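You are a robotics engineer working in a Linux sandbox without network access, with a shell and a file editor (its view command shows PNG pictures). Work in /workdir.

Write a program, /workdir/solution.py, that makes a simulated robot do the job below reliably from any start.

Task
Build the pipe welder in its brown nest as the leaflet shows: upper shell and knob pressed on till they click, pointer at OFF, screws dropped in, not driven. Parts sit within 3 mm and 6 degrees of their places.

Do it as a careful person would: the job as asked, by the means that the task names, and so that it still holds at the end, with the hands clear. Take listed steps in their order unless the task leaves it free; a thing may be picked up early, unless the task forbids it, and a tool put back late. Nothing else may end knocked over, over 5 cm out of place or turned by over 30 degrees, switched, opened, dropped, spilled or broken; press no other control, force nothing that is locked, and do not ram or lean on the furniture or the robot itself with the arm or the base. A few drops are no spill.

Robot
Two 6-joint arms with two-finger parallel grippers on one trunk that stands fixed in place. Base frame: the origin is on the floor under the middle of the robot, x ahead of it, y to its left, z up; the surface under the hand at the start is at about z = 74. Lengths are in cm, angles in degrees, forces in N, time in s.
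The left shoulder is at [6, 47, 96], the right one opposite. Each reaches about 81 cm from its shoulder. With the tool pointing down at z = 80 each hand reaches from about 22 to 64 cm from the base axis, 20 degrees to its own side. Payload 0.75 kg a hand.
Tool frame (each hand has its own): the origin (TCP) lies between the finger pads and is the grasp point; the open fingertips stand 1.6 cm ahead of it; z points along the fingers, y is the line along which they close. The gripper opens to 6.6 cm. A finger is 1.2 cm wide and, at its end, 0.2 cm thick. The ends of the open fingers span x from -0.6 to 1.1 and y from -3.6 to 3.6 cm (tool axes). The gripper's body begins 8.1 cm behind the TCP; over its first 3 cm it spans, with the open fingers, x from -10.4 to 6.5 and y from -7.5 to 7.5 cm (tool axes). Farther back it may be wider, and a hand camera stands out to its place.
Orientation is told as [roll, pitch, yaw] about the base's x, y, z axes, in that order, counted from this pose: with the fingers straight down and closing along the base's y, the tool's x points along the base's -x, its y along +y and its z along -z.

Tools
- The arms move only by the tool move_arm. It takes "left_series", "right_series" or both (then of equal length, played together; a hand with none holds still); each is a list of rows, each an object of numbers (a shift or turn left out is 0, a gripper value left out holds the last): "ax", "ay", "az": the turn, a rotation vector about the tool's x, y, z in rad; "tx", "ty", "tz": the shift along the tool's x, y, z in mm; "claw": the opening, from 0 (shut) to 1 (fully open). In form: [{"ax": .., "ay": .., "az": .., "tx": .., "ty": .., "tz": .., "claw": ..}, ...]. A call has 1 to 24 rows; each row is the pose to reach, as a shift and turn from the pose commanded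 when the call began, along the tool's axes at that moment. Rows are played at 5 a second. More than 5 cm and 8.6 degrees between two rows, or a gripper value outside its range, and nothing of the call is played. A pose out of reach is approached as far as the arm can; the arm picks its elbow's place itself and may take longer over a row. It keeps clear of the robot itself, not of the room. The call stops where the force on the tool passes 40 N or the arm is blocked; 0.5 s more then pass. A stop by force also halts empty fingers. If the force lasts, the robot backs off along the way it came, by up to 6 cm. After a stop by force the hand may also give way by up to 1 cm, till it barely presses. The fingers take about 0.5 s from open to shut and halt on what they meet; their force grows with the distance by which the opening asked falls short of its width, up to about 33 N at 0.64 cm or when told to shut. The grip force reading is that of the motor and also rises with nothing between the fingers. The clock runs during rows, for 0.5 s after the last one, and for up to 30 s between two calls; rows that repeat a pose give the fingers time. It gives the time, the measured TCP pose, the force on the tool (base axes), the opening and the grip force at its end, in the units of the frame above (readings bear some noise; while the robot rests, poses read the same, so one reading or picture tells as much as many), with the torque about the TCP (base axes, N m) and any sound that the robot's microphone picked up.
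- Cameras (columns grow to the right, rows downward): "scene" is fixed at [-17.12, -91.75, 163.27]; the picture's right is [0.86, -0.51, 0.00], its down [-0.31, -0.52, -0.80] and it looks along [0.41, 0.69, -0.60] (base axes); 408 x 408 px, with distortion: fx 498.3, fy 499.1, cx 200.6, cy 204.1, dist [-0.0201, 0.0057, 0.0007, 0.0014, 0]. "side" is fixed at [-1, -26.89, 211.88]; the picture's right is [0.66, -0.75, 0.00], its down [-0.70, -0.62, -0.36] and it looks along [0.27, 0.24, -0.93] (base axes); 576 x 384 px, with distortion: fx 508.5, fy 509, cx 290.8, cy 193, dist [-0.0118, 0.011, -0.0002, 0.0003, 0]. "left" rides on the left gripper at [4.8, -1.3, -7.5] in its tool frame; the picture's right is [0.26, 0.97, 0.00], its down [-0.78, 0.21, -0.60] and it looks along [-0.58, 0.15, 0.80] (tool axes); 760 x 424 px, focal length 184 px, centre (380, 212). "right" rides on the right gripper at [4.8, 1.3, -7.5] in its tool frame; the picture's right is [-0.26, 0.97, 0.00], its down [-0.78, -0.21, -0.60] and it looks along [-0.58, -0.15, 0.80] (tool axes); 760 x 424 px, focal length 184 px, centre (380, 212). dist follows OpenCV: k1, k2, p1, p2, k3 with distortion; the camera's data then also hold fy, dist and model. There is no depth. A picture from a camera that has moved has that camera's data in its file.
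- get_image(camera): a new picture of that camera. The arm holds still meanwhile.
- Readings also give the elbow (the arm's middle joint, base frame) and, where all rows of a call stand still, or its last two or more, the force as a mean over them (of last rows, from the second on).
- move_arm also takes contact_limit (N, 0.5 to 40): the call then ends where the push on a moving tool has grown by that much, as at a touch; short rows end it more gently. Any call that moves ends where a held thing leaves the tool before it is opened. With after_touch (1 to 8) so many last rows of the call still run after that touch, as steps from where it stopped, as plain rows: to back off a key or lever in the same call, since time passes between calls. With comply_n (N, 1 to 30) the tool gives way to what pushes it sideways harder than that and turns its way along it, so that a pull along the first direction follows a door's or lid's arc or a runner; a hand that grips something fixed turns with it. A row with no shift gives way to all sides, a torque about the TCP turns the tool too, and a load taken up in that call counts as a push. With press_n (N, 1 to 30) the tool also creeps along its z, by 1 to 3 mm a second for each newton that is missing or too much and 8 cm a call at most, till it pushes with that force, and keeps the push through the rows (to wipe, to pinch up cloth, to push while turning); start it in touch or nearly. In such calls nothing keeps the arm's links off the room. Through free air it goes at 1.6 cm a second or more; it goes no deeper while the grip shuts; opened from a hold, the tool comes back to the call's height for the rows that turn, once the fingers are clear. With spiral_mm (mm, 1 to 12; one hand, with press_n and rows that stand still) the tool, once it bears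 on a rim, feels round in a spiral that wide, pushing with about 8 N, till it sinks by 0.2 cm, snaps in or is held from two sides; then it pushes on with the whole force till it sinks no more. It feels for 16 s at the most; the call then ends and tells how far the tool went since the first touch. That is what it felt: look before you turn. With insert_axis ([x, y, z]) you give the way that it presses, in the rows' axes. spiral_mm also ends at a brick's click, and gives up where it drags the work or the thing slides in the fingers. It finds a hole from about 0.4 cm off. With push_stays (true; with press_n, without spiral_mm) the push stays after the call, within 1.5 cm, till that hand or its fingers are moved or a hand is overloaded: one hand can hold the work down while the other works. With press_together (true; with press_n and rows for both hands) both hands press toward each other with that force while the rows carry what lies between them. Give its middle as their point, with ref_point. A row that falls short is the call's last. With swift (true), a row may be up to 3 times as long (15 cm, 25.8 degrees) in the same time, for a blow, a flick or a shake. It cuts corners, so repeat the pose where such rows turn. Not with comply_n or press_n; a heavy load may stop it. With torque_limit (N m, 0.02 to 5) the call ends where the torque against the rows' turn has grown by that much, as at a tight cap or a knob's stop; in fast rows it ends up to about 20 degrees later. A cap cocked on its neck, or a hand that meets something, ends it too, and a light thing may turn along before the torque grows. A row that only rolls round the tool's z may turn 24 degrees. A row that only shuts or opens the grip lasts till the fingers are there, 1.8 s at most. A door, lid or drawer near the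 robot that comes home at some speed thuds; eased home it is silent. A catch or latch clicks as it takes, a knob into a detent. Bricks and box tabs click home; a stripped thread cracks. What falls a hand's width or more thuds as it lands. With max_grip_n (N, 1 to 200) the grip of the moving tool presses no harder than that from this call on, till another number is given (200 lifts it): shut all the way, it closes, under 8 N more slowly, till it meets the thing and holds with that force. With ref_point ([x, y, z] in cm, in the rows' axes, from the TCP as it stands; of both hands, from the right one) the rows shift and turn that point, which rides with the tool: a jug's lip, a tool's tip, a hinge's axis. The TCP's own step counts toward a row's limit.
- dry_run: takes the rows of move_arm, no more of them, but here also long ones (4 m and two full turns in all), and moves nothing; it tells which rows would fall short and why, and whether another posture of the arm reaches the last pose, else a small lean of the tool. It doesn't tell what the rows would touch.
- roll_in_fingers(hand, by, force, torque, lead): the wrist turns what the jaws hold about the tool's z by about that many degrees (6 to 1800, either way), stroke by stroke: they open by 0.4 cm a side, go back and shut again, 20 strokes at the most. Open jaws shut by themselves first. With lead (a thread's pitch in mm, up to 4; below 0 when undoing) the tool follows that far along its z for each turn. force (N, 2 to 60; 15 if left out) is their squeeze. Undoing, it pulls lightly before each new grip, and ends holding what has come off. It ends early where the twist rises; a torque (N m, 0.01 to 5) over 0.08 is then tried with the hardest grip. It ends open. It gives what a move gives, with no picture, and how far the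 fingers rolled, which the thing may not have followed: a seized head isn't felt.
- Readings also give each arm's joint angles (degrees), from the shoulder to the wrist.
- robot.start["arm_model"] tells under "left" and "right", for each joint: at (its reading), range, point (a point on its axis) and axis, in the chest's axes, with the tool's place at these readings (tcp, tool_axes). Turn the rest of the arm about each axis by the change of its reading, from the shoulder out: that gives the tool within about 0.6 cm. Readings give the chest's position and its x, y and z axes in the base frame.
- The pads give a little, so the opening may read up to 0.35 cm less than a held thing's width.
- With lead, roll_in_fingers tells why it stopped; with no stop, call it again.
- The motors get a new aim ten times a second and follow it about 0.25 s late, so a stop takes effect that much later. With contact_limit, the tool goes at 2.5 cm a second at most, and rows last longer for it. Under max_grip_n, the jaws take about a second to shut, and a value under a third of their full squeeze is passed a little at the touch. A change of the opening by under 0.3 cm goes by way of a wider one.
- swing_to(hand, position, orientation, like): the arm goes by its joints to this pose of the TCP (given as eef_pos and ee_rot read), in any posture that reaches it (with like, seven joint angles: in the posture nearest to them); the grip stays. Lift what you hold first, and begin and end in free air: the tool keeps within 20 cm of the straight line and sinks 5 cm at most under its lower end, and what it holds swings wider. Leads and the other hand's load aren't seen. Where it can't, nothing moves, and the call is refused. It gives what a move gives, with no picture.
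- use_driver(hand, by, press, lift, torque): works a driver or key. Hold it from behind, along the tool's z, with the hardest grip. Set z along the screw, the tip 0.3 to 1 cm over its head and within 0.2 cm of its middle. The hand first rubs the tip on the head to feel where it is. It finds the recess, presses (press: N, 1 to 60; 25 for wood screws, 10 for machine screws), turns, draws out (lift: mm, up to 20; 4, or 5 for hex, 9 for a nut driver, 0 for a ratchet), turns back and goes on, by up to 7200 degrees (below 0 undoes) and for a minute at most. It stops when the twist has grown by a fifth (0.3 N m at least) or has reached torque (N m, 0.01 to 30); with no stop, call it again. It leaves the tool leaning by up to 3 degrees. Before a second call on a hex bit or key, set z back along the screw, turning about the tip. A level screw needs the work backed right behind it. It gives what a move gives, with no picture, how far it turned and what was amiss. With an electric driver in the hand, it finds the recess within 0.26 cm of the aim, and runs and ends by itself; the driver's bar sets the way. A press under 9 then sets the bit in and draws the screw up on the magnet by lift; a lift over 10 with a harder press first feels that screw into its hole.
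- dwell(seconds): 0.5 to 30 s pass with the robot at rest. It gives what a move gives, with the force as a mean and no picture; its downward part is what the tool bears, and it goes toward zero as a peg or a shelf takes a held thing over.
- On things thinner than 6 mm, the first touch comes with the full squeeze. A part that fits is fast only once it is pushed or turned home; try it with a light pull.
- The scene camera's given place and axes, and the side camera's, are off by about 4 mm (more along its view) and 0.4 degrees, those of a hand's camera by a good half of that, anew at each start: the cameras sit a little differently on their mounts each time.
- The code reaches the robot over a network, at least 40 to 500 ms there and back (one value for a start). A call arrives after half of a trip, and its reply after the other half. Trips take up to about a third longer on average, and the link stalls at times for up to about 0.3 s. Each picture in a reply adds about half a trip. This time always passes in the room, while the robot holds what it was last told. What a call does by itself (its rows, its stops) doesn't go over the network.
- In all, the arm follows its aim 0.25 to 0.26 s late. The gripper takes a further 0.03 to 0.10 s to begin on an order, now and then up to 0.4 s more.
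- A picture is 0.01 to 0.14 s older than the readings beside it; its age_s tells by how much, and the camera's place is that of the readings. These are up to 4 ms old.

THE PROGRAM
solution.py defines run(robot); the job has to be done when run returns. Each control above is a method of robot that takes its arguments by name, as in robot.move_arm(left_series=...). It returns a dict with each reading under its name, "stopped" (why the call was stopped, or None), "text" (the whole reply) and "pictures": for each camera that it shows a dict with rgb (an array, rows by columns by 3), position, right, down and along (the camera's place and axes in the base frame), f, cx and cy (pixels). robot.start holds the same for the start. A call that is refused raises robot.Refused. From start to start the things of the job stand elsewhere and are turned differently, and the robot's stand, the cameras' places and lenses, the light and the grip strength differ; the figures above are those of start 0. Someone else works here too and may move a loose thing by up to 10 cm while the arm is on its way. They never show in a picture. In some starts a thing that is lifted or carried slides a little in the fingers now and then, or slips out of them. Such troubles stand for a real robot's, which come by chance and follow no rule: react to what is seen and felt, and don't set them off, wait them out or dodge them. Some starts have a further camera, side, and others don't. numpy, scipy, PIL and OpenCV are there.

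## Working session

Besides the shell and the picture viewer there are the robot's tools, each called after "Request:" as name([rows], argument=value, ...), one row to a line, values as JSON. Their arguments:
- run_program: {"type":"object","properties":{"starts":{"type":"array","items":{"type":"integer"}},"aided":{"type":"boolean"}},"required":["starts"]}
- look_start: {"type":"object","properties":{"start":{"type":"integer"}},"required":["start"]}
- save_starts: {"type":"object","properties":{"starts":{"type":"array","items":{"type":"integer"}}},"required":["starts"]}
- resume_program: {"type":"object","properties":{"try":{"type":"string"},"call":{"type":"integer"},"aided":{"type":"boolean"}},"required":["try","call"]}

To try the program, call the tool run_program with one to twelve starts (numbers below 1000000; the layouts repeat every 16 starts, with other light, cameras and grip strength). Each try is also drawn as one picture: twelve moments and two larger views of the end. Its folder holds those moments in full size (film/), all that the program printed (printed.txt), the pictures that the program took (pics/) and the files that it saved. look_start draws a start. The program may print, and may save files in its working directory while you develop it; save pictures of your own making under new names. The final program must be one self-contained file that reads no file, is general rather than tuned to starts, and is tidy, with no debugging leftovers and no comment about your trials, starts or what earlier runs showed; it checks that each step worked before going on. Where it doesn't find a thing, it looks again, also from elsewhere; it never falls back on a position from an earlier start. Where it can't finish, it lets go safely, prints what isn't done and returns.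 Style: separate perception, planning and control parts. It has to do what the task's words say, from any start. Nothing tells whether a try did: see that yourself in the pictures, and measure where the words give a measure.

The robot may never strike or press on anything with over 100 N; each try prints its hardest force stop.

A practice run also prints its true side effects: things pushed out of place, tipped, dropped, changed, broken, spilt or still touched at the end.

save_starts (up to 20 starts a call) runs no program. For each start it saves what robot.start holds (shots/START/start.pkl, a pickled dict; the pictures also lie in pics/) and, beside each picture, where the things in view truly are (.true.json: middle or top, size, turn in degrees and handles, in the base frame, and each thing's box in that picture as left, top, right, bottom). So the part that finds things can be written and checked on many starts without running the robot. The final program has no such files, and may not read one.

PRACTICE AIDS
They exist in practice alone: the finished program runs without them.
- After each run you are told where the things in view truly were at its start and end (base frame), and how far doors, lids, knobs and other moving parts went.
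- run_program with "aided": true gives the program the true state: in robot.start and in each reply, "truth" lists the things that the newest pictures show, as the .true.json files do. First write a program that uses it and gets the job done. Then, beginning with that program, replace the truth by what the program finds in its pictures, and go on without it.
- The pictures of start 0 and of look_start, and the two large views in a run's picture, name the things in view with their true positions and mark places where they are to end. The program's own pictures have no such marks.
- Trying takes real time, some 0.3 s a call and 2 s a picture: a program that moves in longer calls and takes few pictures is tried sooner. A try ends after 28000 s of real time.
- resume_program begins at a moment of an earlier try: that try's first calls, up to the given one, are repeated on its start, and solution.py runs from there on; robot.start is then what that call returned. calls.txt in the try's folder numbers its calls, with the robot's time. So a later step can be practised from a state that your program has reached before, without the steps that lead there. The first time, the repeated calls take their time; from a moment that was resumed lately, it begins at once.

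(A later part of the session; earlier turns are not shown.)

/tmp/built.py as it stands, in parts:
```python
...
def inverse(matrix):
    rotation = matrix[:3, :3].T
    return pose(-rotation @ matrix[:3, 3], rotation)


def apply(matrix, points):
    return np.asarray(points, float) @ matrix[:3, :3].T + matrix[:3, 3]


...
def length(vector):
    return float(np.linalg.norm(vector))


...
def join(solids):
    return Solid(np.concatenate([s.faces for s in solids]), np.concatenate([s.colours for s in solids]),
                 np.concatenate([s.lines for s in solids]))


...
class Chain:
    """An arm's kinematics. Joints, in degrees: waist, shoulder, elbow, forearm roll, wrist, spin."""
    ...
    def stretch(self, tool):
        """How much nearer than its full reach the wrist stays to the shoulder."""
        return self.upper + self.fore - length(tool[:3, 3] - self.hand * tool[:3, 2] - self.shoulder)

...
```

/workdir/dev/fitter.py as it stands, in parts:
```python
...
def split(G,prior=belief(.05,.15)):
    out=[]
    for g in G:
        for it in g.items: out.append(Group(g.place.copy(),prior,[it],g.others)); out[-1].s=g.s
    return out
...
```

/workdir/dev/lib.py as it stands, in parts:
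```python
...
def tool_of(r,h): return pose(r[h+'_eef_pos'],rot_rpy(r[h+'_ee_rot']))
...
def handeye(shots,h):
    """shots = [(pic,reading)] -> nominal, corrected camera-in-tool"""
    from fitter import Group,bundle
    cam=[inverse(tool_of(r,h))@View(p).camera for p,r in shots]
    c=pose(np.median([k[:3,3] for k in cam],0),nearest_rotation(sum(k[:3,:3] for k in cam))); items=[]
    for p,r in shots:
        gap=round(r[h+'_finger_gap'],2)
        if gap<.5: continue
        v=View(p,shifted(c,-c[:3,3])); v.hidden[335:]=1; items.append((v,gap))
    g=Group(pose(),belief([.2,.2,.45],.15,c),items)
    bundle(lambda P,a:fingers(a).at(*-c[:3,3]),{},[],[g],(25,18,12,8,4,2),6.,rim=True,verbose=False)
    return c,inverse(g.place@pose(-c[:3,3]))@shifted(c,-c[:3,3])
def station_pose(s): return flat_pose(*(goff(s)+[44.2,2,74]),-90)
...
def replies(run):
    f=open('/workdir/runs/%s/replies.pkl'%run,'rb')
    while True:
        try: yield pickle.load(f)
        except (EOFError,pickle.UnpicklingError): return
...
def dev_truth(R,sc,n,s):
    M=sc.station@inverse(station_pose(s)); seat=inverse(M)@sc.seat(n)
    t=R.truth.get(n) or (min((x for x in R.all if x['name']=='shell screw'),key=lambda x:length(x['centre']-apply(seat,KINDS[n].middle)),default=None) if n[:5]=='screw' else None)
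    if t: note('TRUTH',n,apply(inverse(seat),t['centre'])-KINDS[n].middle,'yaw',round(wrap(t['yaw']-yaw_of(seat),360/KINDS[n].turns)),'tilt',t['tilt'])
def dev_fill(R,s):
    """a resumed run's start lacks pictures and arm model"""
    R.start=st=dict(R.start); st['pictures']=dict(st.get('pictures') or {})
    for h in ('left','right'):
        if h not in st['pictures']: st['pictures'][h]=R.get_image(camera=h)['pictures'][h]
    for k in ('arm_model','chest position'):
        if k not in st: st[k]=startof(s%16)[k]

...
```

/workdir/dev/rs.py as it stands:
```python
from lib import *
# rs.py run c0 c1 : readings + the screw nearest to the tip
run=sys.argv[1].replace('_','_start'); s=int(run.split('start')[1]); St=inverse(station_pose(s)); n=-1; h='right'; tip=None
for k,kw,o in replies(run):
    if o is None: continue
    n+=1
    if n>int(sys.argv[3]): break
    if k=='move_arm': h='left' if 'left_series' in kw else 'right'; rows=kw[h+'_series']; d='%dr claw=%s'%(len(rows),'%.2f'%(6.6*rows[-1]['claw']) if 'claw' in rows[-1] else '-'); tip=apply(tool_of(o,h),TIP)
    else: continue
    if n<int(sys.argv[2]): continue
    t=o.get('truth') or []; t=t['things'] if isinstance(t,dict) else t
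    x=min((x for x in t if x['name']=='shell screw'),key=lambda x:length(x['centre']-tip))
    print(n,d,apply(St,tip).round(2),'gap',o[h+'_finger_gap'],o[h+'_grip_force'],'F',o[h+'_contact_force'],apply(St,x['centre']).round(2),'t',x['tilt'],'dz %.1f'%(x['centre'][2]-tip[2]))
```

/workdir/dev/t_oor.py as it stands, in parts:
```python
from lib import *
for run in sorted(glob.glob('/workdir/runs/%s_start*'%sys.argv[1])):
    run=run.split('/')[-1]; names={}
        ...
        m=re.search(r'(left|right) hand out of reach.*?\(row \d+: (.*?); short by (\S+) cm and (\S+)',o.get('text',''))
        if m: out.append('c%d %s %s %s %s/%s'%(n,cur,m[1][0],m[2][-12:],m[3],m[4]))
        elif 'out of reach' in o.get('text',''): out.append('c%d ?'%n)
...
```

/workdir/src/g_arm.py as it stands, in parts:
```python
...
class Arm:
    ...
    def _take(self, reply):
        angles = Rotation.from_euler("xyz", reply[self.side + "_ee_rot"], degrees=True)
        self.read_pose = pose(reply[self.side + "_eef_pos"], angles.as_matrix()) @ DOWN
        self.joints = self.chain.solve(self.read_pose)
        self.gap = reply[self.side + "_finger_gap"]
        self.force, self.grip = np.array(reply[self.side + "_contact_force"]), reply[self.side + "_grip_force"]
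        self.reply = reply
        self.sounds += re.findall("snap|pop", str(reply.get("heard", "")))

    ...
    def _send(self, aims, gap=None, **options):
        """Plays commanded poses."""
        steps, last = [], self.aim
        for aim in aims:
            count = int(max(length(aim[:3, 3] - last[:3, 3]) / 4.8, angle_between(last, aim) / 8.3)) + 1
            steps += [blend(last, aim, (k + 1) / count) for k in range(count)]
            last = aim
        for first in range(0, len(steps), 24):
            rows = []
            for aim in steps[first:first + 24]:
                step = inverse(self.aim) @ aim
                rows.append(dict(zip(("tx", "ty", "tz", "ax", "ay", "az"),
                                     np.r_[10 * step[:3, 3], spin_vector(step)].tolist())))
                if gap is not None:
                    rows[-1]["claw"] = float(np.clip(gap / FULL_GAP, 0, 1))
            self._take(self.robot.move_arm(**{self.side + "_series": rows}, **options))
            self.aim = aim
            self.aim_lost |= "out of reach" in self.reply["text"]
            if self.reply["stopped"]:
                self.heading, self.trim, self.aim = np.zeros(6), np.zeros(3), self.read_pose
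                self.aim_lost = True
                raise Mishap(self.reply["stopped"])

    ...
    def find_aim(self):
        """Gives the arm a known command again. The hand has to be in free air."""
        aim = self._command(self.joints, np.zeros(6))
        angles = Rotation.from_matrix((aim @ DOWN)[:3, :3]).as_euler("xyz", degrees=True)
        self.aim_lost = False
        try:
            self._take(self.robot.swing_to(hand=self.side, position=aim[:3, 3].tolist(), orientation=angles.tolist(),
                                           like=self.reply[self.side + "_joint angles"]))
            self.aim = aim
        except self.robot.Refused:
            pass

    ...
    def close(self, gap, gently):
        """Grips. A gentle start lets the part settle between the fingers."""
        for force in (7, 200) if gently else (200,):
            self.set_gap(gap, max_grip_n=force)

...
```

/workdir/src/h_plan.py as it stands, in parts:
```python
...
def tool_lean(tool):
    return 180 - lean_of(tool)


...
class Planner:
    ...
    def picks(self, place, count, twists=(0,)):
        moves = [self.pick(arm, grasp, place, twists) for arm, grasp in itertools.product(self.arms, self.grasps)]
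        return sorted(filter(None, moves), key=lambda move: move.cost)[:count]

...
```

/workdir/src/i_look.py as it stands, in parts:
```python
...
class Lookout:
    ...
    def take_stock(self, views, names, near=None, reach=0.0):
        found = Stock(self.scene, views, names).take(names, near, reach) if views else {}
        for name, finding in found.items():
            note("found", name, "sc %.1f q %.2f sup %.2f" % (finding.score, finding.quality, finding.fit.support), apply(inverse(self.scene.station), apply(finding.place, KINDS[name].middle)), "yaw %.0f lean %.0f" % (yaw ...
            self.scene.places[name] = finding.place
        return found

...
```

```bash
cd /workdir/dev && cat > rs2.py <<'EOF'
from lib import *
# rs2.py run c0 c1 : joints + stretch + screw
run=sys.argv[1].replace('_','_start'); s=int(run.split('start')[1]); St=inverse(station_pose(s)); n=-1; h='right'
for k,kw,o in replies(run):
    if o is None: continue
    n+=1
    if n==0: ch={x:Chain(o['arm_model'][x],o['chest position']) for x in ('left','right')}; print('station',station_pose(s)[:3,3], 'upper/fore/hand',ch['right'].upper,ch['right'].fore,ch['right'].hand)
    if n>int(sys.argv[3]): break
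    if k!='move_arm' or n<int(sys.argv[2]): continue
    h='left' if 'left_series' in kw else 'right'; rows=kw[h+'_series']; T=tool_of(o,h)
    print(n,h[0],len(rows),'last',np.round([rows[-1][a] for a in ('tx','ty','tz')],1),apply(St,apply(T,TIP)).round(2),'J',o[h+'_joint angles'],'str %.1f'%ch[h].stretch(T),'lean %.0f'%tool_lean(T),'F',o[h+'_contact_force'],'|',' '.join(l for l in o['text'].split('\n') if 'reach' in l or 'short' in l)[:150])
EOF
python rs2.py 026_37 626 648; python rs2.py 026_39 766 790
```

```text
station [44.2 -3.  74. ] upper/fore/hand 30.583456312195974 29.99697318063941 19.98216454741578
626 l 19 last [ 340.     4.7 -434.1] [-47.32 -15.33  24.56] J [4.2, -23.9, 0.0, 124.9, 2.7, 77.4, 0.3] str 27.4 lean 3 F [3.7, 0.1, 0.6] | 
627 r 21 last [-292.2  386.7  250.1] [ 0.66 14.28  4.77] J [37.2, 56.9, 0.0, 53.8, 12.7, 36.4, -7.0] str 4.1 lean 34 F [-0.1, 1.0, 2.9] | 
629 r 6 last [-0.1 -1.9 10.7] [ 0.5  14.58  3.65] J [37.2, 58.7, 0.0, 52.7, 12.5, 35.3, -6.2] str 3.9 lean 35 F [-4.9, -2.9, 2.4] | 
630 r 6 last [ 4.4 -2.   1.7] [ 0.85 14.48  3.02] J [37.0, 58.7, 0.0, 53.9, 13.2, 34.3, -7.3] str 4.2 lean 35 F [-6.0, -5.4, 3.3] | 
631 r 7 last [-1.2  0.6 -1.1] [ 0.84 14.45  3.28] J [37.0, 58.3, 0.0, 54.2, 13.0, 34.3, -7.1] str 4.2 lean 35 F [-5.2, -4.2, 3.8] | 
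632 r 1 last [0. 0. 0.] [ 0.86 14.67  3.21] J [37.0, 58.6, 0.0, 53.7, 12.7, 34.1, -7.3] str 4.1 lean 35 F [4.9, 4.7, 2.3] | 
633 r 1 last [0. 0. 0.] [ 0.93 14.64  3.13] J [36.9, 58.6, 0.0, 53.9, 12.8, 34.2, -7.2] str 4.2 lean 35 F [-2.7, -1.9, -0.6] | 
634 r 8 last [-51.8  11.3 -62.3] [ 0.55 14.93  9.57] J [36.8, 52.8, 0.0, 53.2, 12.4, 38.8, -6.7] str 4.0 lean 37 F [0.9, 1.4, -3.0] | 
636 r 13 last [60.8 21.4 14. ] [ 0.85 10.01  6.52] J [39.5, 59.5, 0.0, 40.3, 6.9, 62.9, 49.8] str 1.9 lean 18 F [1.4, 0.9, 2.1] | 
638 r 19 last [-27.7 -20.4  -3.8] [ 3.67 12.36  6.53] J [36.5, 59.9, 0.0, 39.2, 7.8, 63.9, -43.9] str 1.8 lean 19 F [-0.1, -1.1, 1.6] | 
640 r 13 last [-23.8 -10.3  21.8] [ 0.67 14.04  5.44] J [34.7, 64.9, 0.0, 34.4, 18.8, 57.6, -9.1] str 1.2 lean 29 F [1.5, 2.2, 2.2] | 
642 r 6 last [ 3.3 -0.  14.9] [ 0.42 14.11  3.9 ] J [34.8, 67.8, 0.0, 31.5, 19.0, 57.9, -8.9] str 1.0 lean 29 F [-1.6, -1.1, 2.4] | 
643 r 6 last [ 3.  -0.8  2.2] [ 0.7  13.78  3.16] J [34.8, 67.2, 0.0, 34.0, 19.0, 56.7, -9.4] str 1.2 lean 28 F [-9.2, -7.4, 2.3] | 
644 r 7 last [-3.1  0.8 -1.6] [ 0.53 13.98  3.42] J [34.7, 68.5, 0.0, 30.8, 19.0, 58.7, -8.6] str 0.9 lean 28 F [-9.1, -7.0, 2.3] | 
645 r 7 last [-0.4  0.5 -0.8] [ 0.47 13.94  3.54] J [34.9, 67.7, 0.0, 32.3, 18.9, 57.6, -9.0] str 1.0 lean 28 F [-10.1, -7.4, 2.3] | 
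646 r 1 last [0. 0. 0.] [ 0.43 14.    3.56] J [34.9, 67.9, 0.0, 31.9, 18.9, 57.6, -8.9] str 1.0 lean 29 F [5.5, 3.2, 6.7] | 
647 r 7 last [-28.9  16.5 -51.6] [ 0.39 13.82  6.78] J [35.0, 65.2, 0.0, 31.0, 18.1, 61.2, -7.6] str 0.9 lean 28 F [-11.6, -6.9, 0.8] | 
648 r 5 last [-26.5  12.  -40.5] [ 0.14 14.37  9.49] J [34.9, 64.2, 0.0, 28.3, 17.7, 63.0, -6.8] str 0.7 lean 30 F [12.2, 8.0, -2.7] | 
station [44.2  2.  74. ] upper/fore/hand 30.581492769320473 30.001248307362143 19.97290414536654
767 r 12 last [-124.5  -58.3  122.9] [ 7.23 13.84  4.37] J [36.5, 61.9, 0.0, 41.1, 8.7, 54.0, -11.3] str 2.0 lean 24 F [0.9, -0.3, 3.0] | 
769 r 6 last [ 0.7  1.7 11.6] [ 6.76 14.05  3.26] J [36.7, 63.4, 0.0, 40.5, 8.8, 52.1, -11.1] str 2.0 lean 25 F [1.1, 2.4, 1.8] | 
770 r 7 last [ 6.5 -6.4  1.3] [ 7.83 13.89  2.29] J [36.0, 62.8, 0.0, 43.3, 9.4, 51.1, -12.5] str 2.4 lean 24 F [-8.4, -6.3, 1.7] | 
771 r 7 last [-4.   0.4 -2.5] [ 7.5  14.26  3.14] J [36.0, 62.8, 0.0, 41.8, 9.3, 51.8, -12.2] str 2.1 lean 25 F [1.4, 1.6, 2.2] | 
772 r 6 last [2.1 0.3 1.7] [ 7.5  14.19  2.96] J [36.1, 62.7, 0.0, 42.5, 9.3, 51.0, -12.1] str 2.2 lean 25 F [1.8, 0.8, 2.3] | 
773 r 1 last [0. 0. 0.] [ 7.56 14.22  2.78] J [36.0, 62.9, 0.0, 42.4, 9.4, 51.0, -12.3] str 2.3 lean 25 F [-3.3, -2.2, -0.6] | 
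774 r 1 last [0. 0. 0.] [ 7.48 14.36  2.79] J [36.0, 62.9, 0.0, 42.5, 9.4, 50.5, -12.5] str 2.2 lean 26 F [7.9, 5.8, -0.2] | 
775 r 8 last [-42.9   4.4 -68.8] [ 7.02 14.92  9.57] J [36.0, 57.7, 0.0, 40.2, 9.1, 55.4, -12.0] str 2.0 lean 28 F [-0.6, -0.5, -3.2] | 
777 r 13 last [61.2 23.2 23.8] [ 8.04 10.19  6.21] J [38.7, 57.3, 0.0, 44.5, 4.5, 62.6, 44.5] str 2.5 lean 16 F [2.4, 1.0, 3.1] | 
779 r 18 last [-24.3 -24.   -2.6] [11.02 12.34  5.88] J [35.5, 57.3, 0.0, 45.1, 5.4, 62.4, -49.5] str 2.6 lean 16 F [-1.3, -0.9, 1.6] | 
781 r 12 last [-24.4  -3.8  25.8] [ 8.15 13.47  4.36] J [36.0, 62.4, 0.0, 39.3, 8.5, 58.4, -11.4] str 1.8 lean 21 F [2.7, 2.4, 2.4] | 
783 r 6 last [ 2.2 -2.6 13.7] [ 8.01 13.72  2.62] J [35.6, 64.9, 0.0, 37.8, 10.0, 57.4, -12.5] str 1.6 lean 22 F [-6.7, -4.9, 1.9] | 
784 r 6 last [ 1.4 -0.4 -0.2] [ 8.21 13.67  2.71] J [35.6, 64.2, 0.0, 39.1, 9.8, 56.7, -12.6] str 1.8 lean 22 F [-2.9, -0.8, 3.0] | 
785 r 6 last [0.1 0.6 1. ] [ 8.13 13.62  2.61] J [35.7, 64.2, 0.0, 39.2, 9.6, 56.6, -12.2] str 1.8 lean 22 F [-2.8, -2.5, 2.5] | 
786 r 1 last [0. 0. 0.] [ 8.14 13.64  2.61] J [35.7, 64.2, 0.0, 39.1, 9.5, 56.5, -12.2] str 1.8 lean 22 F [-5.5, -4.4, 4.6] | 
787 r 7 last [-26.5   4.8 -54.5] [ 8.65 12.98  2.87] J [35.7, 63.6, 0.0, 39.3, 9.1, 59.2, -12.1] str 1.8 lean 20 F [21.2, 14.7, -11.7] | 
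789 r 10 last [106.3  32.7 -37.6] [ 8.8  12.58  3.02] J [35.7, 63.4, 0.0, 39.1, 9.3, 60.7, -12.1] str 1.8 lean 19 F [-0.6, -0.3, 0.3] | 
790 r 8 last [-31.7   6.1 -70.7] [ 8.73 13.14  8.62] J [35.6, 59.1, 0.0, 37.2, 8.6, 65.2, -11.4] str 1.6 lean 20 F [0.1, 0.7, -3.2] | 
```

```bash
cd /workdir/dev && ls ../runs | tr '\n' ' ' | tail -c 1500; echo; ls ../bak; grep -n "FINGER_TAPER\|TIP_X\|TIP_Z" ../src/b_shapes.py; sed -n 1,75p ../src/b_shapes.py; cat > picks.py <<'EOF'
from lib import *
# picks.py runs... : every closing on a screw
for run in sorted(sum([glob.glob('/workdir/runs/%s_start*'%r) for r in sys.argv[1:]],[])):
    run=os.path.basename(run)
    if not os.path.exists('/workdir/runs/%s/replies.pkl'%run): continue
    s=int(run.split('start')[1]); St=inverse(station_pose(s)); n=-1; prev=None; pend=None; mg=None; out=[]
    for k,kw,o in replies(run):
        if o is None: continue
        n+=1
        if k!='move_arm': continue
        h='left' if 'left_series' in kw else 'right'; rows=kw[h+'_series']; T=tool_of(o,h); tip=apply(T,TIP); mg=kw.get('max_grip_n',mg)
        t=o.get('truth') or []; t=t['things'] if isinstance(t,dict) else t
        S=[x for x in t if x['name']=='shell screw']
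        if not S: continue
        x=min(S,key=lambda x:length(x['centre']-tip)); c=np.array(x['centre'])
        if pend:
            print(pend,'-> up %.1f gap %.2f t%d'%(c[2]-c0[2],o[h+'_finger_gap'],x['tilt']),'STOP' if o['stopped'] else ''); pend=None
        if prev and len(rows)==1 and rows[0].get('claw',1)*6.6<.3 and prev[0]>.8 and length(c-tip)<3.5 and apply(St,c)[1]>10:
            d=(c-prev[1])@T[:3,:3]; c0=c
            pend='%s c%d %s open %.1f ask %.2f mg %s lean %2.0f | gap %.2f %4.1fN moved %s t%d>%d %s'%(run[:3]+run[9:],n,h[0],prev[0],rows[0]['claw']*6.6,mg,tool_lean(T),o[h+'_finger_gap'],o[h+'_grip_force'],d.round(1),prev[2],x['tilt'],'STOP' if o['stopped'] else '')
        prev=(o[h+'_finger_gap'],c,x['tilt'])
EOF
python picks.py 021 022 023 024 025 026 > /tmp/picks.txt; wc -l /tmp/picks.txt; grep -v "^026" /tmp/picks.txt | awk 'NR%3==0' | head -50
```

```text
002_start0 003_start6 004_start9 005_start9 006_start0 007_start0 007_start1 007_start2 008_start0 008_start2 009_start2 010_start3 010_start4 011_start4 011_start9 012_start0 012_start1 012_start10 012_start12 012_start13 012_start4 012_start6 012_start8 013_start0 013_start1 013_start3 014_start1 014_start8 015_start4 015_start8 016_start4 016_start8 017_start4 017_start8 018_start14 018_start4 018_start8 018_start9 019_start8 020_start8 021_start0 021_start1 021_start2 021_start3 021_start4 021_start5 021_start6 021_start7 022_start10 022_start11 022_start12 022_start13 022_start14 022_start15 022_start8 022_start9 023_start0 023_start12 023_start15 023_start4 023_start5 023_start7 024_start16 024_start17 024_start19 024_start20 024_start24 024_start26 024_start28 024_start29 025_start18 025_start21 025_start22 025_start23 025_start25 025_start27 025_start30 025_start31 026_start32 026_start33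 026_start34 026_start35 026_start36 026_start37 026_start38 026_start39 026_start40 026_start41 026_start42 026_start43 
src_024
src_025
src_026
src_0350
10:TIP_Z = 1.6
11:TIP_X = 0.35
12:FINGER_TAPER = 0.102
22:    inner = gap / 2 + FINGER_TAPER * (TIP_Z - side[:, 1])
# ======================================================================================
# Shapes: the fingers, the work station and the parts
# ======================================================================================

BLACK, DARK, WHITE, GREY = (35, 35, 37), (46, 46, 47), (245, 244, 240), (185, 186, 184)
BROWN, BENCH, STEEL = (142, 99, 79), (140, 160, 144), (195, 195, 195)
YELLOW, RED, GREEN = (248, 208, 35), (185, 65, 66), (65, 155, 90)
ORANGE, BLUE, BRASS = (230, 148, 70), (82, 122, 195), (192, 165, 92)

TIP_Z = 1.6
TIP_X = 0.35
FINGER_TAPER = 0.102
FINGER_SIDE = np.array([
    (-0.13, 1.585, 0.2), (-2.66, -5.35, 2.3), (-2.6, -7.05, 2.73), (1.87, -7.05, 2.73), (1.92, -5.92, 2.69),
    (2.384, -5.675, 2.69), (2.663, -5.291, 2.69), (2.73, -4.82, 2.69), (2.567, -4.374, 2.69), (2.15, -3.93, 2.6),
    (1.86, -3.53, 2.48), (0.84, 1.605, 0.2)])


def fingers(gap):
    """Both fingers in the tool's frame. They taper, so that their tips stand closest together."""
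    side, outer = FINGER_SIDE[:, :2], gap / 2 + FINGER_SIDE[:, 2]
    inner = gap / 2 + FINGER_TAPER * (TIP_Z - side[:, 1])
    pair = loft([(side, -outer), (side, -inner)], BLACK) + loft([(side, inner), (side, outer)], BLACK)
    return pair.moved(turn("x", 90))


BENCH_Z = 74.0
BENCH_NEAR_EDGE = 17.3
NEST = (-17.5, 17.5, -7.5, 7.5, 1.0)
RACK = (-10.5, 10.5, 11.7, 15.32, 0.4)
TRAY = (21.0, 40.0, 0.5, 17.52, 0.6)
REST = (-40.0, -21.0, 0.5, 7.52, 0.6)
PINS = [(3.41, 5.97), (9.81, 4.95), (11.01, 0.51), (5.98, -3.2), (0.76, -3.2), (3.5, -5.92)]


def plate(bounds, colour, screw_colour):
    x0, x1, y0, y1, top = bounds
    edge = rectangle(x0, x1, y0, y1)
    layers = [(0.14, 0), (0.042, 0.042), (0, 0.14), (0, top - 0.14), (0.042, top - 0.042), (0.14, top)]
    heads = [decal(circle(x, y, 0.4, 10), top + 0.05, screw_colour)
             for x in (x0 + 0.8, x1 - 0.8) for y in (y0 + 0.8, y1 - 0.8)]
    return join([loft([(inset(edge, depth), z) for depth, z in layers], colour)] + heads)


def station_shape():
    """The fixed plates. Their frame lies on the bench under the nest: x along it, y toward the rack."""
    pin = lathe([(0.4, 1.0), (0.4, 1.78), (0.23, 2.11)], GREY, 10)
    holder = lathe([(0.6, 0.6), (0.6, 1.5)], (205, 205, 202), 12)
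    return join([plate(NEST, BROWN, STEEL), plate(RACK, BROWN, STEEL), plate(REST, BROWN, STEEL),
                 plate(TRAY, (217, 220, 218), (130, 130, 130)),
                 decal(rectangle(-4.52, -0.98, 0.79, 4.83), 1.07, WHITE),
                 block(-12.5, -10.5, 1.61, 4.0, 1.0, 2.05, WHITE), block(-36.7, -34.7, 2.8, 5.2, 0.6, 1.63, WHITE),
                 block(-8.25, 8.25, 12.82, 14.23, 0.4, 1.68, BROWN),
                 block(34.75, 35.25, 12.44, 15.96, 0.6, 1.36, (170, 170, 170))]
                + [pin.at(x, y) for x, y in PINS] + [holder.at(x, 3.5) for x in (23.6, 28.2)])


STATION = station_shape()
PLATES = join([block(*bounds[:4], 0, bounds[4], colour) for bounds, colour in (
    (NEST, BROWN), (RACK, BROWN), (REST, BROWN), (TRAY, (217, 220, 218)))])
BENCH_TOP = join([decal(rectangle(x0, x1, -19.8, 50), -0.01, colour) for x0, x1, colour in (
    (-70, 43, BENCH), (43, 43.8, (60, 50, 40)), (43.8, 50, (179, 159, 124)))])
LEAFLET_SLOPE = 63.5
LEAFLET = block(-21, 21, 0, 29.7, -0.3, 0, WHITE).moved(turn("x", LEAFLET_SLOPE))
LEAFLET_ROOM = join([block(-21.7, 21.7, 0.48 * z - 0.7, 20, z, z + 1, WHITE) for z in range(28)])

SHELL_EDGE = np.array([(-7.04, 5.55), (-7.04, -4.62), (-6.64, -5.39), (-2.78, -5.51), (-2.65, -0.56), (-2.1, 0.45),
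                       (-1.24, 0.98), (6.29, 0.97), (6.94, 1.25), (6.97, 3.66), (5.82, 4.42), (-1.8, 4.55),
                       (-2.64, 5.47)])
NOTCHES = {0: (1, 4.11, 1.51), 8: (1, 1.69, 3.28), 10: (0, 4.15, 2.56)}
SCREW_HOLES = [(-4.735, 4.935), (-5.17, 0.16), (-6.26, -4.875), (-3.362, -4.995), (5.24, 3.445)]
FLOOR = 0.3


def shell_wall(layers, notch_z):
110 /tmp/picks.txt
02416 c881 l open 1.5 ask 0.25 mg None lean 34 | gap 0.49  6.3N moved [-0.1 -0.  -0.1] t0>3  -> up 3.5 gap 0.49 t4 
02417 c662 l open 1.5 ask 0.25 mg None lean 23 | gap 0.45  8.2N moved [-0.   0.  -0.1] t0>4  -> up 3.3 gap 0.45 t5 
02417 c791 r open 1.5 ask 0.25 mg None lean  9 | gap 0.45  8.5N moved [0. 0. 0.] t0>1  -> up 3.7 gap 0.48 t2 
02426 c1261 l open 1.5 ask 0.25 mg None lean 23 | gap 0.46  9.8N moved [0. 0. 0.] t0>3  -> up 3.4 gap 0.46 t1 
02426 c1437 r open 1.4 ask 0.25 mg None lean 24 | gap 0.45  9.5N moved [0. 0. 0.] t0>2  -> up 3.1 gap 0.45 t1 
02518 c1005 l open 1.5 ask 0.25 mg None lean 25 | gap 0.46  8.8N moved [-0.  -0.  -0.1] t0>5  -> up 3.2 gap 0.46 t2 
02518 c1076 r open 1.4 ask 0.25 mg None lean 15 | gap 0.50 11.2N moved [0. 0. 0.] t5>3  -> up 3.3 gap 0.49 t2 
02523 c777 l open 1.5 ask 0.25 mg None lean 26 | gap 0.41 29.4N moved [0. 0. 0.] t0>2  -> up 3.1 gap 0.46 t5 
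02523 c875 r open 1.5 ask 0.25 mg None lean 25 | gap 0.46  9.5N moved [0. 0. 0.] t0>4  -> up 3.5 gap 0.46 t6 
02527 c655 r open 1.4 ask 0.25 mg None lean 13 | gap 0.46 16.2N moved [-0.3 -0.  -0. ] t0>3  -> up 0.1 gap 0.22 t5 STOP
02530 c628 l open 1.5 ask 0.25 mg None lean 26 | gap 0.50  6.8N moved [0. 0. 0.] t0>1  -> up 3.3 gap 0.48 t2 
02530 c812 r open 1.5 ask 0.25 mg None lean 12 | gap 0.50  6.7N moved [0. 0. 0.] t0>0  -> up 3.5 gap 0.48 t5 
02531 c938 l open 1.4 ask 0.25 mg None lean 32 | gap 0.43 14.6N moved [-0.1  0.  -0.1] t0>1  -> up 3.2 gap 0.43 t1 
```

```bash
cd /workdir/dev && grep "^026" /tmp/picks.txt | cut -c1-140; echo; grep -v "^026" /tmp/picks.txt | grep -v "up 3\.[0-9] gap 0.[45]" | cut -c1-140
```

```text
02632 c523 l open 2.4 ask 0.14 mg 200 lean 26 | gap 0.49 11.5N moved [0. 0. 0.] t0>1  -> up 3.7 gap 0.49 t1 
02632 c549 l open 2.4 ask 0.14 mg 200 lean 26 | gap 0.46 11.3N moved [-0.3 -0.   0. ] t0>0  -> up -0.1 gap 0.19 t5 STOP
02632 c602 l open 2.4 ask 0.14 mg 200 lean 26 | gap 0.46 21.5N moved [0. 0. 0.] t5>5  -> up 3.4 gap 0.49 t4 
02632 c642 l open 2.4 ask 0.14 mg 200 lean 34 | gap 0.46  9.7N moved [0. 0. 0.] t0>2  -> up 3.7 gap 0.46 t3 
02632 c975 r open 2.4 ask 0.14 mg 200 lean 33 | gap 0.43 11.3N moved [-0.1 -0.  -0.1] t0>4  -> up 3.4 gap 0.46 t5 
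02632 c1241 r open 2.3 ask 0.14 mg 200 lean 25 | gap 0.43 22.4N moved [-0.3 -0.   0.1] t0>1  -> up 0.0 gap 0.19 t5 STOP
02632 c1277 r open 2.3 ask 0.14 mg 200 lean 41 | gap 0.49 11.2N moved [-0.1 -0.  -0.1] t5>5  -> up 3.1 gap 0.46 t1 
02633 c643 l open 2.3 ask 0.15 mg 200 lean 22 | gap 0.43 14.0N moved [0. 0. 0.] t0>0  -> up 3.4 gap 0.44 t2 
02633 c796 r open 2.3 ask 0.15 mg 200 lean 25 | gap 0.43 13.9N moved [0. 0. 0.] t0>1  -> up 3.6 gap 0.43 t1 
02633 c834 r open 2.3 ask 0.15 mg 200 lean 17 | gap 0.44 14.1N moved [0. 0. 0.] t0>2  -> up 3.6 gap 0.44 t2 
02633 c869 r open 2.3 ask 0.15 mg 200 lean  9 | gap 0.46 15.2N moved [-0.3  0.  -0.1] t0>0  -> up 0.0 gap 0.20 t6 STOP
02633 c1003 r open 2.3 ask 0.15 mg 200 lean  9 | gap 0.45 14.3N moved [0. 0. 0.] t0>2  -> up 3.6 gap 0.44 t3 
02634 c703 l open 2.4 ask 0.18 mg 200 lean 25 | gap 0.43 24.8N moved [0. 0. 0.] t0>1  -> up 3.8 gap 0.46 t0 
02634 c730 l open 2.4 ask 0.18 mg 200 lean 25 | gap 0.43 11.2N moved [0. 0. 0.] t0>2  -> up 3.6 gap 0.46 t1 
02634 c755 r open 2.4 ask 0.18 mg 200 lean 17 | gap 0.41 25.0N moved [-0.   0.  -0.1] t0>1  -> up 3.8 gap 0.46 t2 
02634 c898 r open 2.4 ask 0.18 mg 200 lean 17 | gap 0.43 24.3N moved [0. 0. 0.] t0>3  -> up 3.4 gap 0.46 t2 
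02634 c976 r open 2.4 ask 0.18 mg 200 lean 10 | gap 0.43  9.7N moved [0. 0. 0.] t0>1  -> up 3.3 gap 0.46 t1 
02635 c675 l open 2.3 ask 0.20 mg 200 lean  3 | gap 0.48 13.6N moved [0. 0. 0.] t0>1  -> up 3.7 gap 0.48 t1 
02635 c703 l open 2.4 ask 0.20 mg 200 lean  9 | gap 0.44 12.3N moved [0. 0. 0.] t0>1  -> up 3.6 gap 0.44 t2 
02635 c750 l open 2.3 ask 0.20 mg 200 lean  9 | gap 0.44 10.6N moved [0. 0. 0.] t0>2  -> up 4.0 gap 0.44 t1 
02635 c806 l open 2.4 ask 0.20 mg 200 lean 17 | gap 0.44 10.3N moved [0. 0. 0.] t0>1  -> up 3.7 gap 0.44 t0 
02635 c833 l open 2.4 ask 0.20 mg 200 lean 25 | gap 0.44 10.5N moved [0. 0. 0.] t0>2  -> up 3.5 gap 0.44 t1 
02636 c540 l open 2.3 ask 0.20 mg 200 lean 31 | gap 0.44 14.1N moved [0. 0. 0.] t0>3  -> up 3.4 gap 0.44 t3 
02636 c581 l open 2.4 ask 0.20 mg 200 lean 38 | gap 0.44 14.3N moved [-0.1 -0.  -0.1] t0>2  -> up 2.7 gap 0.44 t5 
02636 c610 r open 2.4 ask 0.20 mg 200 lean 30 | gap 0.44 13.9N moved [-0.  -0.  -0.1] t0>2  -> up 3.2 gap 0.44 t2 
02636 c956 r open 2.3 ask 0.20 mg 200 lean 21 | gap 0.48 17.6N moved [0. 0. 0.] t0>2  -> up 3.8 gap 0.48 t3 
02636 c1003 r open 2.4 ask 0.20 mg 200 lean 13 | gap 0.48 17.7N moved [0. 0. 0.] t0>1  -> up 3.8 gap 0.48 t0 
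02637 c568 l open 2.4 ask 0.19 mg 200 lean 34 | gap 0.45 11.1N moved [-0.1 -0.  -0.1] t0>3  -> up 3.7 gap 0.45 t1 
02637 c595 l open 2.4 ask 0.19 mg 200 lean 35 | gap 0.45 11.2N moved [-0.1 -0.1 -0. ] t0>5  -> up 3.4 gap 0.45 t4 
02637 c632 r open 2.4 ask 0.19 mg 200 lean 35 | gap 0.48 13.2N moved [ 0.2 -0.1 -0.3] t0>6 STOP -> up 0.0 gap 0.98 t5 
02637 c646 r open 2.4 ask 0.19 mg 200 lean 29 | gap 0.45 25.6N moved [0. 0. 0.] t5>5  -> up 0.1 gap 0.20 t7 STOP
02637 c675 r open 2.3 ask 0.19 mg 200 lean 29 | gap 0.48 13.4N moved [0. 0. 0.] t7>7  -> up 0.1 gap 0.17 t8 
02637 c699 r open 2.3 ask 0.19 mg 200 lean 32 | gap 0.48 13.7N moved [0. 0. 0.] t7>7  -> up 0.1 gap 0.20 t2 STOP
02637 c710 r open 2.4 ask 0.19 mg 200 lean 25 | gap 0.50 13.5N moved [-0.   0.  -0.1] t0>2  -> up 3.5 gap 0.48 t3 
02637 c746 r open 2.4 ask 0.19 mg 200 lean 18 | gap 0.48 14.0N moved [0. 0. 0.] t0>1  -> up 3.2 gap 0.48 t2 
02638 c558 l open 2.4 ask 0.20 mg 200 lean 26 | gap 0.46  9.8N moved [-0.   0.  -0.1] t0>3  -> up 3.4 gap 0.46 t4 
02638 c618 l open 2.4 ask 0.20 mg 200 lean 27 | gap 0.46 10.1N moved [0. 0. 0.] t0>4  -> up 3.2 gap 0.46 t1 
02638 c665 r open 2.4 ask 0.20 mg 200 lean 16 | gap 0.43  9.8N moved [0. 0. 0.] t0>2  -> up 4.0 gap 0.46 t5 
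02638 c702 r open 2.4 ask 0.20 mg 200 lean 17 | gap 0.49 11.2N moved [0. 0. 0.] t0>2  -> up 3.4 gap 0.46 t2 
02638 c727 r open 2.4 ask 0.20 mg 200 lean  9 | gap 0.46 10.7N moved [0. 0. 0.] t0>3  -> up 3.5 gap 0.46 t7 
02639 c642 l open 2.4 ask 0.20 mg 200 lean 26 | gap 0.48 17.6N moved [0. 0. 0.] t0>0  -> up 3.6 gap 0.48 t0 
02639 c670 l open 2.4 ask 0.20 mg 200 lean 26 | gap 0.45 16.9N moved [-0.   0.  -0.1] t0>1  -> up 3.2 gap 0.42 t1 
02639 c698 l open 2.3 ask 0.20 mg 200 lean 34 | gap 0.42 15.9N moved [0. 0. 0.] t0>1  -> up 3.1 gap 0.45 t7 
02639 c736 r open 2.4 ask 0.20 mg 200 lean 32 | gap 0.42 16.1N moved [0. 0. 0.] t0>0  -> up 3.3 gap 0.42 t3 
02639 c773 r open 2.4 ask 0.20 mg 200 lean 25 | gap 0.20  0.1N moved [ 0.6 -0.1 -0.3] t0>12 STOP -> up 0.1 gap 0.59 t12 
02639 c786 r open 2.3 ask 0.20 mg 200 lean 22 | gap 0.48 20.6N moved [0. 0. 0.] t12>12  -> up 0.1 gap 0.48 t12 
02639 c801 r open 2.3 ask 0.20 mg 200 lean 23 | gap 0.36 11.8N moved [ 0.   0.1 -0.1] t7>9  -> up 0.1 gap 0.42 t23 STOP
02640 c576 r open 2.4 ask 0.20 mg 200 lean 11 | gap 0.46 14.5N moved [0. 0. 0.] t0>3  -> up 0.0 gap 0.20 t3 STOP
02640 c602 r open 2.4 ask 0.20 mg 200 lean 28 | gap 0.48 17.6N moved [-0.1  0.1  0. ] t3>4  -> up 3.7 gap 0.48 t3 
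02640 c626 r open 2.4 ask 0.20 mg 200 lean 12 | gap 0.46 14.2N moved [0. 0. 0.] t0>3  -> up 4.0 gap 0.44 t2 
02640 c660 r open 2.3 ask 0.20 mg 200 lean  3 | gap 0.48 16.9N moved [0. 0. 0.] t0>1  -> up 3.9 gap 0.48 t2 
02640 c686 r open 2.4 ask 0.20 mg 200 lean  4 | gap 0.48 17.5N moved [0. 0. 0.] t0>4  -> up 3.3 gap 0.48 t6 
02640 c712 r open 2.4 ask 0.20 mg 200 lean  4 | gap 0.48 17.0N moved [0. 0. 0.] t0>1  -> up 3.4 gap 0.48 t4 
02641 c562 r open 2.3 ask 0.20 mg 200 lean 17 | gap 0.40 28.2N moved [-0.3 -0.   0.1] t0>1  -> up 3.4 gap 0.45 t6 
02641 c589 r open 2.4 ask 0.20 mg 200 lean 10 | gap 0.46  9.8N moved [0. 0. 0.] t0>2  -> up 3.3 gap 0.45 t4 
02641 c653 r open 2.4 ask 0.20 mg 200 lean  3 | gap 0.46  9.2N moved [0. 0. 0.] t0>3  -> up 3.5 gap 0.46 t3 
02641 c696 r open 2.4 ask 0.20 mg 200 lean  3 | gap 0.46  9.3N moved [0. 0. 0.] t0>1  -> up 3.5 gap 0.46 t3 
02641 c723 r open 2.4 ask 0.20 mg 200 lean  3 | gap 0.50 10.1N moved [0. 0. 0.] t0>2  -> up 3.5 gap 0.50 t2 
02642 c568 l open 2.3 ask 0.20 mg 200 lean 23 | gap 0.49 14.5N moved [0. 0. 0.] t0>1  -> up 3.5 gap 0.48 t3 
02642 c593 l open 2.4 ask 0.20 mg 200 lean 23 | gap 0.43 11.3N moved [0. 0. 0.] t0>1  -> up 3.2 gap 0.45 t2 
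02642 c618 l open 2.4 ask 0.20 mg 200 lean 31 | gap 0.45 11.8N moved [0. 0. 0.] t0>5  -> up 4.0 gap 0.45 t5 
02642 c646 r open 2.4 ask 0.20 mg 200 lean 32 | gap 0.46 14.5N moved [-0.3 -0.  -0.1] t0>2  -> up 0.0 gap 0.48 t1 
02642 c662 r open 2.3 ask 0.20 mg 200 lean 33 | gap 0.48 14.6N moved [-0.1  0.  -0.1] t1>3  -> up 3.7 gap 0.48 t2 
02642 c688 r open 2.4 ask 0.20 mg 200 lean 24 | gap 0.45 12.1N moved [0. 0. 0.] t0>3  -> up 3.4 gap 0.45 t1 
02643 c590 r open 2.3 ask 0.14 mg 200 lean 21 | gap 0.44 11.2N moved [0. 0. 0.] t0>0  -> up 3.6 gap 0.44 t1 
02643 c626 r open 2.4 ask 0.14 mg 200 lean 13 | gap 0.44 22.2N moved [0. 0. 0.] t0>1  -> up 3.4 gap 0.44 t4 
02643 c671 r open 2.4 ask 0.14 mg 200 lean 13 | gap 0.42 21.9N moved [0. 0. 0.] t0>0  -> up 3.4 gap 0.44 t0 
02643 c699 r open 2.4 ask 0.14 mg 200 lean  7 | gap 0.48 13.6N moved [0. 0. 0.] t0>1  -> up 3.5 gap 0.48 t2 
02643 c732 r open 2.4 ask 0.14 mg 200 lean  5 | gap 0.48 14.3N moved [0. 0. 0.] t0>1  -> up 3.8 gap 0.48 t5 

02416 c848 l open 1.5 ask 0.25 mg None lean 26 | gap 0.45  6.3N moved [0. 0. 0.] t0>1  -> up 2.9 gap 0.49 t6 
02417 c703 l open 1.5 ask 0.25 mg None lean 23 | gap 0.50 10.7N moved [-0.4 -0.1  0. ] t0>3  -> up -0.1 gap 0.14 t4 STOP
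02428 c316 r open 2.4 ask 0.00 mg None lean 47 | gap 1.48 32.8N moved [0. 0. 0.] t0>1  -> up 0.0 gap 1.50 t4 
02518 c1063 r open 1.4 ask 0.25 mg None lean 17 | gap 0.42 19.5N moved [ 0.4 -0.1 -0.2] t0>3 STOP -> up 0.0 gap 0.21 t5 STOP
02527 c655 r open 1.4 ask 0.25 mg None lean 13 | gap 0.46 16.2N moved [-0.3 -0.  -0. ] t0>3  -> up 0.1 gap 0.22 t5 STOP
```

```bash
cd /workdir/dev && python rs.py 026_32 546 551; echo; python rs.py 026_32 1239 1244; echo; python rs.py 026_33 866 872; echo; python rs.py 026_41 560 565; echo; python rs.py 026_42 644 650; echo; python rs.py 026_40 574 579; cat > picks2.py <<'EOF'
from lib import *
# every closing on any part: shift along the tool's x
for run in sorted(sum([glob.glob('/workdir/runs/%s_start*'%r) for r in sys.argv[1:]],[])):
    run=os.path.basename(run); n=-1; prev=None; out=[]
    for k,kw,o in replies(run):
        if o is None: continue
        n+=1
        if k!='move_arm': continue
        h='left' if 'left_series' in kw else 'right'; rows=kw[h+'_series']; T=tool_of(o,h); tip=apply(T,TIP)
        t=o.get('truth') or []; t=t['things'] if isinstance(t,dict) else t
        cur={x['name']:x for x in t if x['name']!='shell screw'}
        if prev and len(rows)==1 and rows[0].get('claw',1)==0 and o[h+'_grip_force']>3:
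            c=[(length(x['centre']-tip),nm) for nm,x in cur.items() if nm in KINDS and nm in prev]
            if c:
                nm=min(c)[1]; d=(np.array(cur[nm]['centre'])-prev[nm]['centre'])@T[:3,:3]
                if abs(d[0])>.22 or abs(d[2])>.22: out.append('c%d %s %s'%(n,nm[:6],d.round(1)))
        prev=cur
    print(run,out)
EOF
python picks2.py 026
```

```text
546 6r claw=2.35 [-2.68 13.81  2.8 ] gap 2.4 0.0 F [-5.0, 3.1, 2.1] [-3.5 13.5  1.7] t 0 dz -1.1
547 6r claw=2.35 [-2.77 13.51  2.65] gap 2.4 0.1 F [-1.4, 1.0, 2.8] [-3.5 13.5  1.7] t 0 dz -0.9
548 6r claw=2.35 [-2.87 13.54  2.5 ] gap 2.4 0.0 F [-2.1, 1.4, 3.0] [-3.5 13.5  1.7] t 0 dz -0.8
549 1r claw=0.14 [-2.83 13.49  2.47] gap 0.46 11.3 F [-7.6, 5.3, 4.7] [-3.3 13.7  1.8] t 0 dz -0.7
550 7r claw=- [-3.43 12.74  2.73] gap 0.19 0.1 F [-4.1, 3.2, -0.2] [-3.5 13.5  1.7] t 5 dz -1.0
551 8r claw=- [-3.09 13.13  8.69] gap 0.19 0.0 F [0.6, -0.9, -4.0] [-3.5 13.5  1.7] t 5 dz -7.0

1239 7r claw=2.35 [ 6.47 13.32  2.25] gap 2.32 0.0 F [-4.0, -3.4, 2.1] [ 7.  13.5  1.7] t 0 dz -0.5
1240 6r claw=2.35 [ 6.36 13.49  2.58] gap 2.32 0.0 F [2.4, 1.9, 2.6] [ 7.  13.5  1.7] t 0 dz -0.9
1241 1r claw=0.14 [ 6.29 13.47  2.57] gap 0.43 22.4 F [0.9, 0.8, 0.3] [ 6.8 13.7  1.7] t 1 dz -0.9
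1242 7r claw=- [ 6.27 13.59  5.07] gap 0.19 0.0 F [0.6, 0.8, 2.3] [ 7.  13.5  1.7] t 5 dz -3.4
1243 6r claw=- [ 6.05 13.87  7.69] gap 0.19 0.0 F [0.6, 1.1, -4.1] [ 7.  13.5  1.7] t 5 dz -6.0

866 6r claw=2.35 [ 3.71 13.6   2.69] gap 2.32 0.0 F [1.2, 0.9, 2.0] [ 3.5 13.5  1.7] t 0 dz -1.0
867 6r claw=2.35 [ 3.69 13.45  2.35] gap 2.32 0.0 F [-5.2, -3.8, 1.7] [ 3.5 13.5  1.7] t 0 dz -0.6
868 7r claw=2.35 [ 3.53 13.5   2.64] gap 2.32 0.1 F [-4.4, -4.0, 1.8] [ 3.5 13.5  1.7] t 0 dz -0.9
869 1r claw=0.15 [ 3.61 13.52  2.56] gap 0.46 15.2 F [-4.1, -3.2, 3.6] [ 3.3 13.7  1.8] t 0 dz -0.8
870 7r claw=- [ 3.5  13.68  5.97] gap 0.2 0.0 F [1.7, 1.6, 0.6] [ 6.4 13.7  1.8] t 6 dz -4.2
871 5r claw=- [ 3.29 13.92  8.06] gap 0.2 0.1 F [0.5, 0.7, -4.2] [ 7.  13.5  1.7] t 0 dz -6.4

560 6r claw=2.35 [-7.52 13.52  2.37] gap 2.3 0.0 F [0.3, 1.3, 2.0] [-7.  13.5  1.7] t 0 dz -0.7
561 6r claw=2.35 [-7.59 13.24  2.27] gap 2.3 0.0 F [-1.1, -1.1, 2.5] [-7.  13.5  1.7] t 0 dz -0.6
562 1r claw=0.20 [-7.55 13.35  2.28] gap 0.4 28.2 F [-0.5, -1.2, 2.2] [-7.2 13.7  1.7] t 1 dz -0.6
563 7r claw=- [-7.38 13.17  5.63] gap 0.45 10.6 F [0.3, 0.8, -4.6] [-6.9 13.4  5.1] t 6 dz -0.5
565 10r claw=- [3.07 4.88 8.19] gap 0.45 10.2 F [0.8, 2.4, 2.5] [3.7 5.  7.7] t 6 dz -0.5

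644 6r claw=2.35 [ 3.58 13.88  2.57] gap 2.37 0.1 F [-7.8, -5.8, 2.9] [ 3.5 13.5  1.7] t 0 dz -0.9
645 6r claw=2.35 [ 3.73 13.99  2.49] gap 2.37 0.1 F [-8.4, -7.5, 3.0] [ 3.5 13.5  1.7] t 0 dz -0.8
646 1r claw=0.20 [ 3.64 14.12  2.55] gap 0.46 14.5 F [-10.1, -8.7, 2.5] [ 3.4 13.7  1.9] t 2 dz -0.7
647 7r claw=- [ 4.09 13.57  2.8 ] gap 0.48 14.8 F [22.1, 18.2, -11.8] [ 3.4 13.6  1.9] t 1 dz -0.9
649 14r claw=- [ 4.27 13.24  2.62] gap 0.13 0.1 F [3.9, 2.8, -0.9] [ 3.5 13.5  1.8] t 6 dz -0.8
650 8r claw=- [ 3.82 13.64  8.82] gap 0.13 0.0 F [1.0, -0.1, -3.9] [ 3.5 13.5  1.7] t 1 dz -7.1

574 6r claw=2.35 [-7.88 13.61  3.  ] gap 2.38 0.0 F [2.1, 1.0, 2.8] [-7.  13.5  1.7] t 0 dz -1.3
575 6r claw=2.35 [-7.95 13.34  2.57] gap 2.38 0.0 F [-9.4, -8.5, 1.3] [-7.  13.5  1.7] t 0 dz -0.9
576 1r claw=0.20 [-8.02 13.4   2.45] gap 0.46 14.5 F [-4.5, -4.4, 3.0] [-7.  13.5  1.7] t 3 dz -0.8
577 7r claw=- [-8.26 13.73  4.24] gap 0.2 0.1 F [3.0, 3.2, 1.0] [-6.9 13.5  1.7] t 3 dz -2.5
578 7r claw=- [-8.51 14.05  8.48] gap 0.2 0.0 F [0.7, 0.2, -4.4] [-6.9 13.5  1.7] t 3 dz -6.8
026_start32 []
026_start33 []
026_start34 []
026_start35 []
026_start36 ['c351 rocker [-0.2 -0.2  0.1]']
026_start37 []
026_start38 []
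026_start39 []
026_start40 []
026_start41 []
026_start42 []
026_start43 []
```

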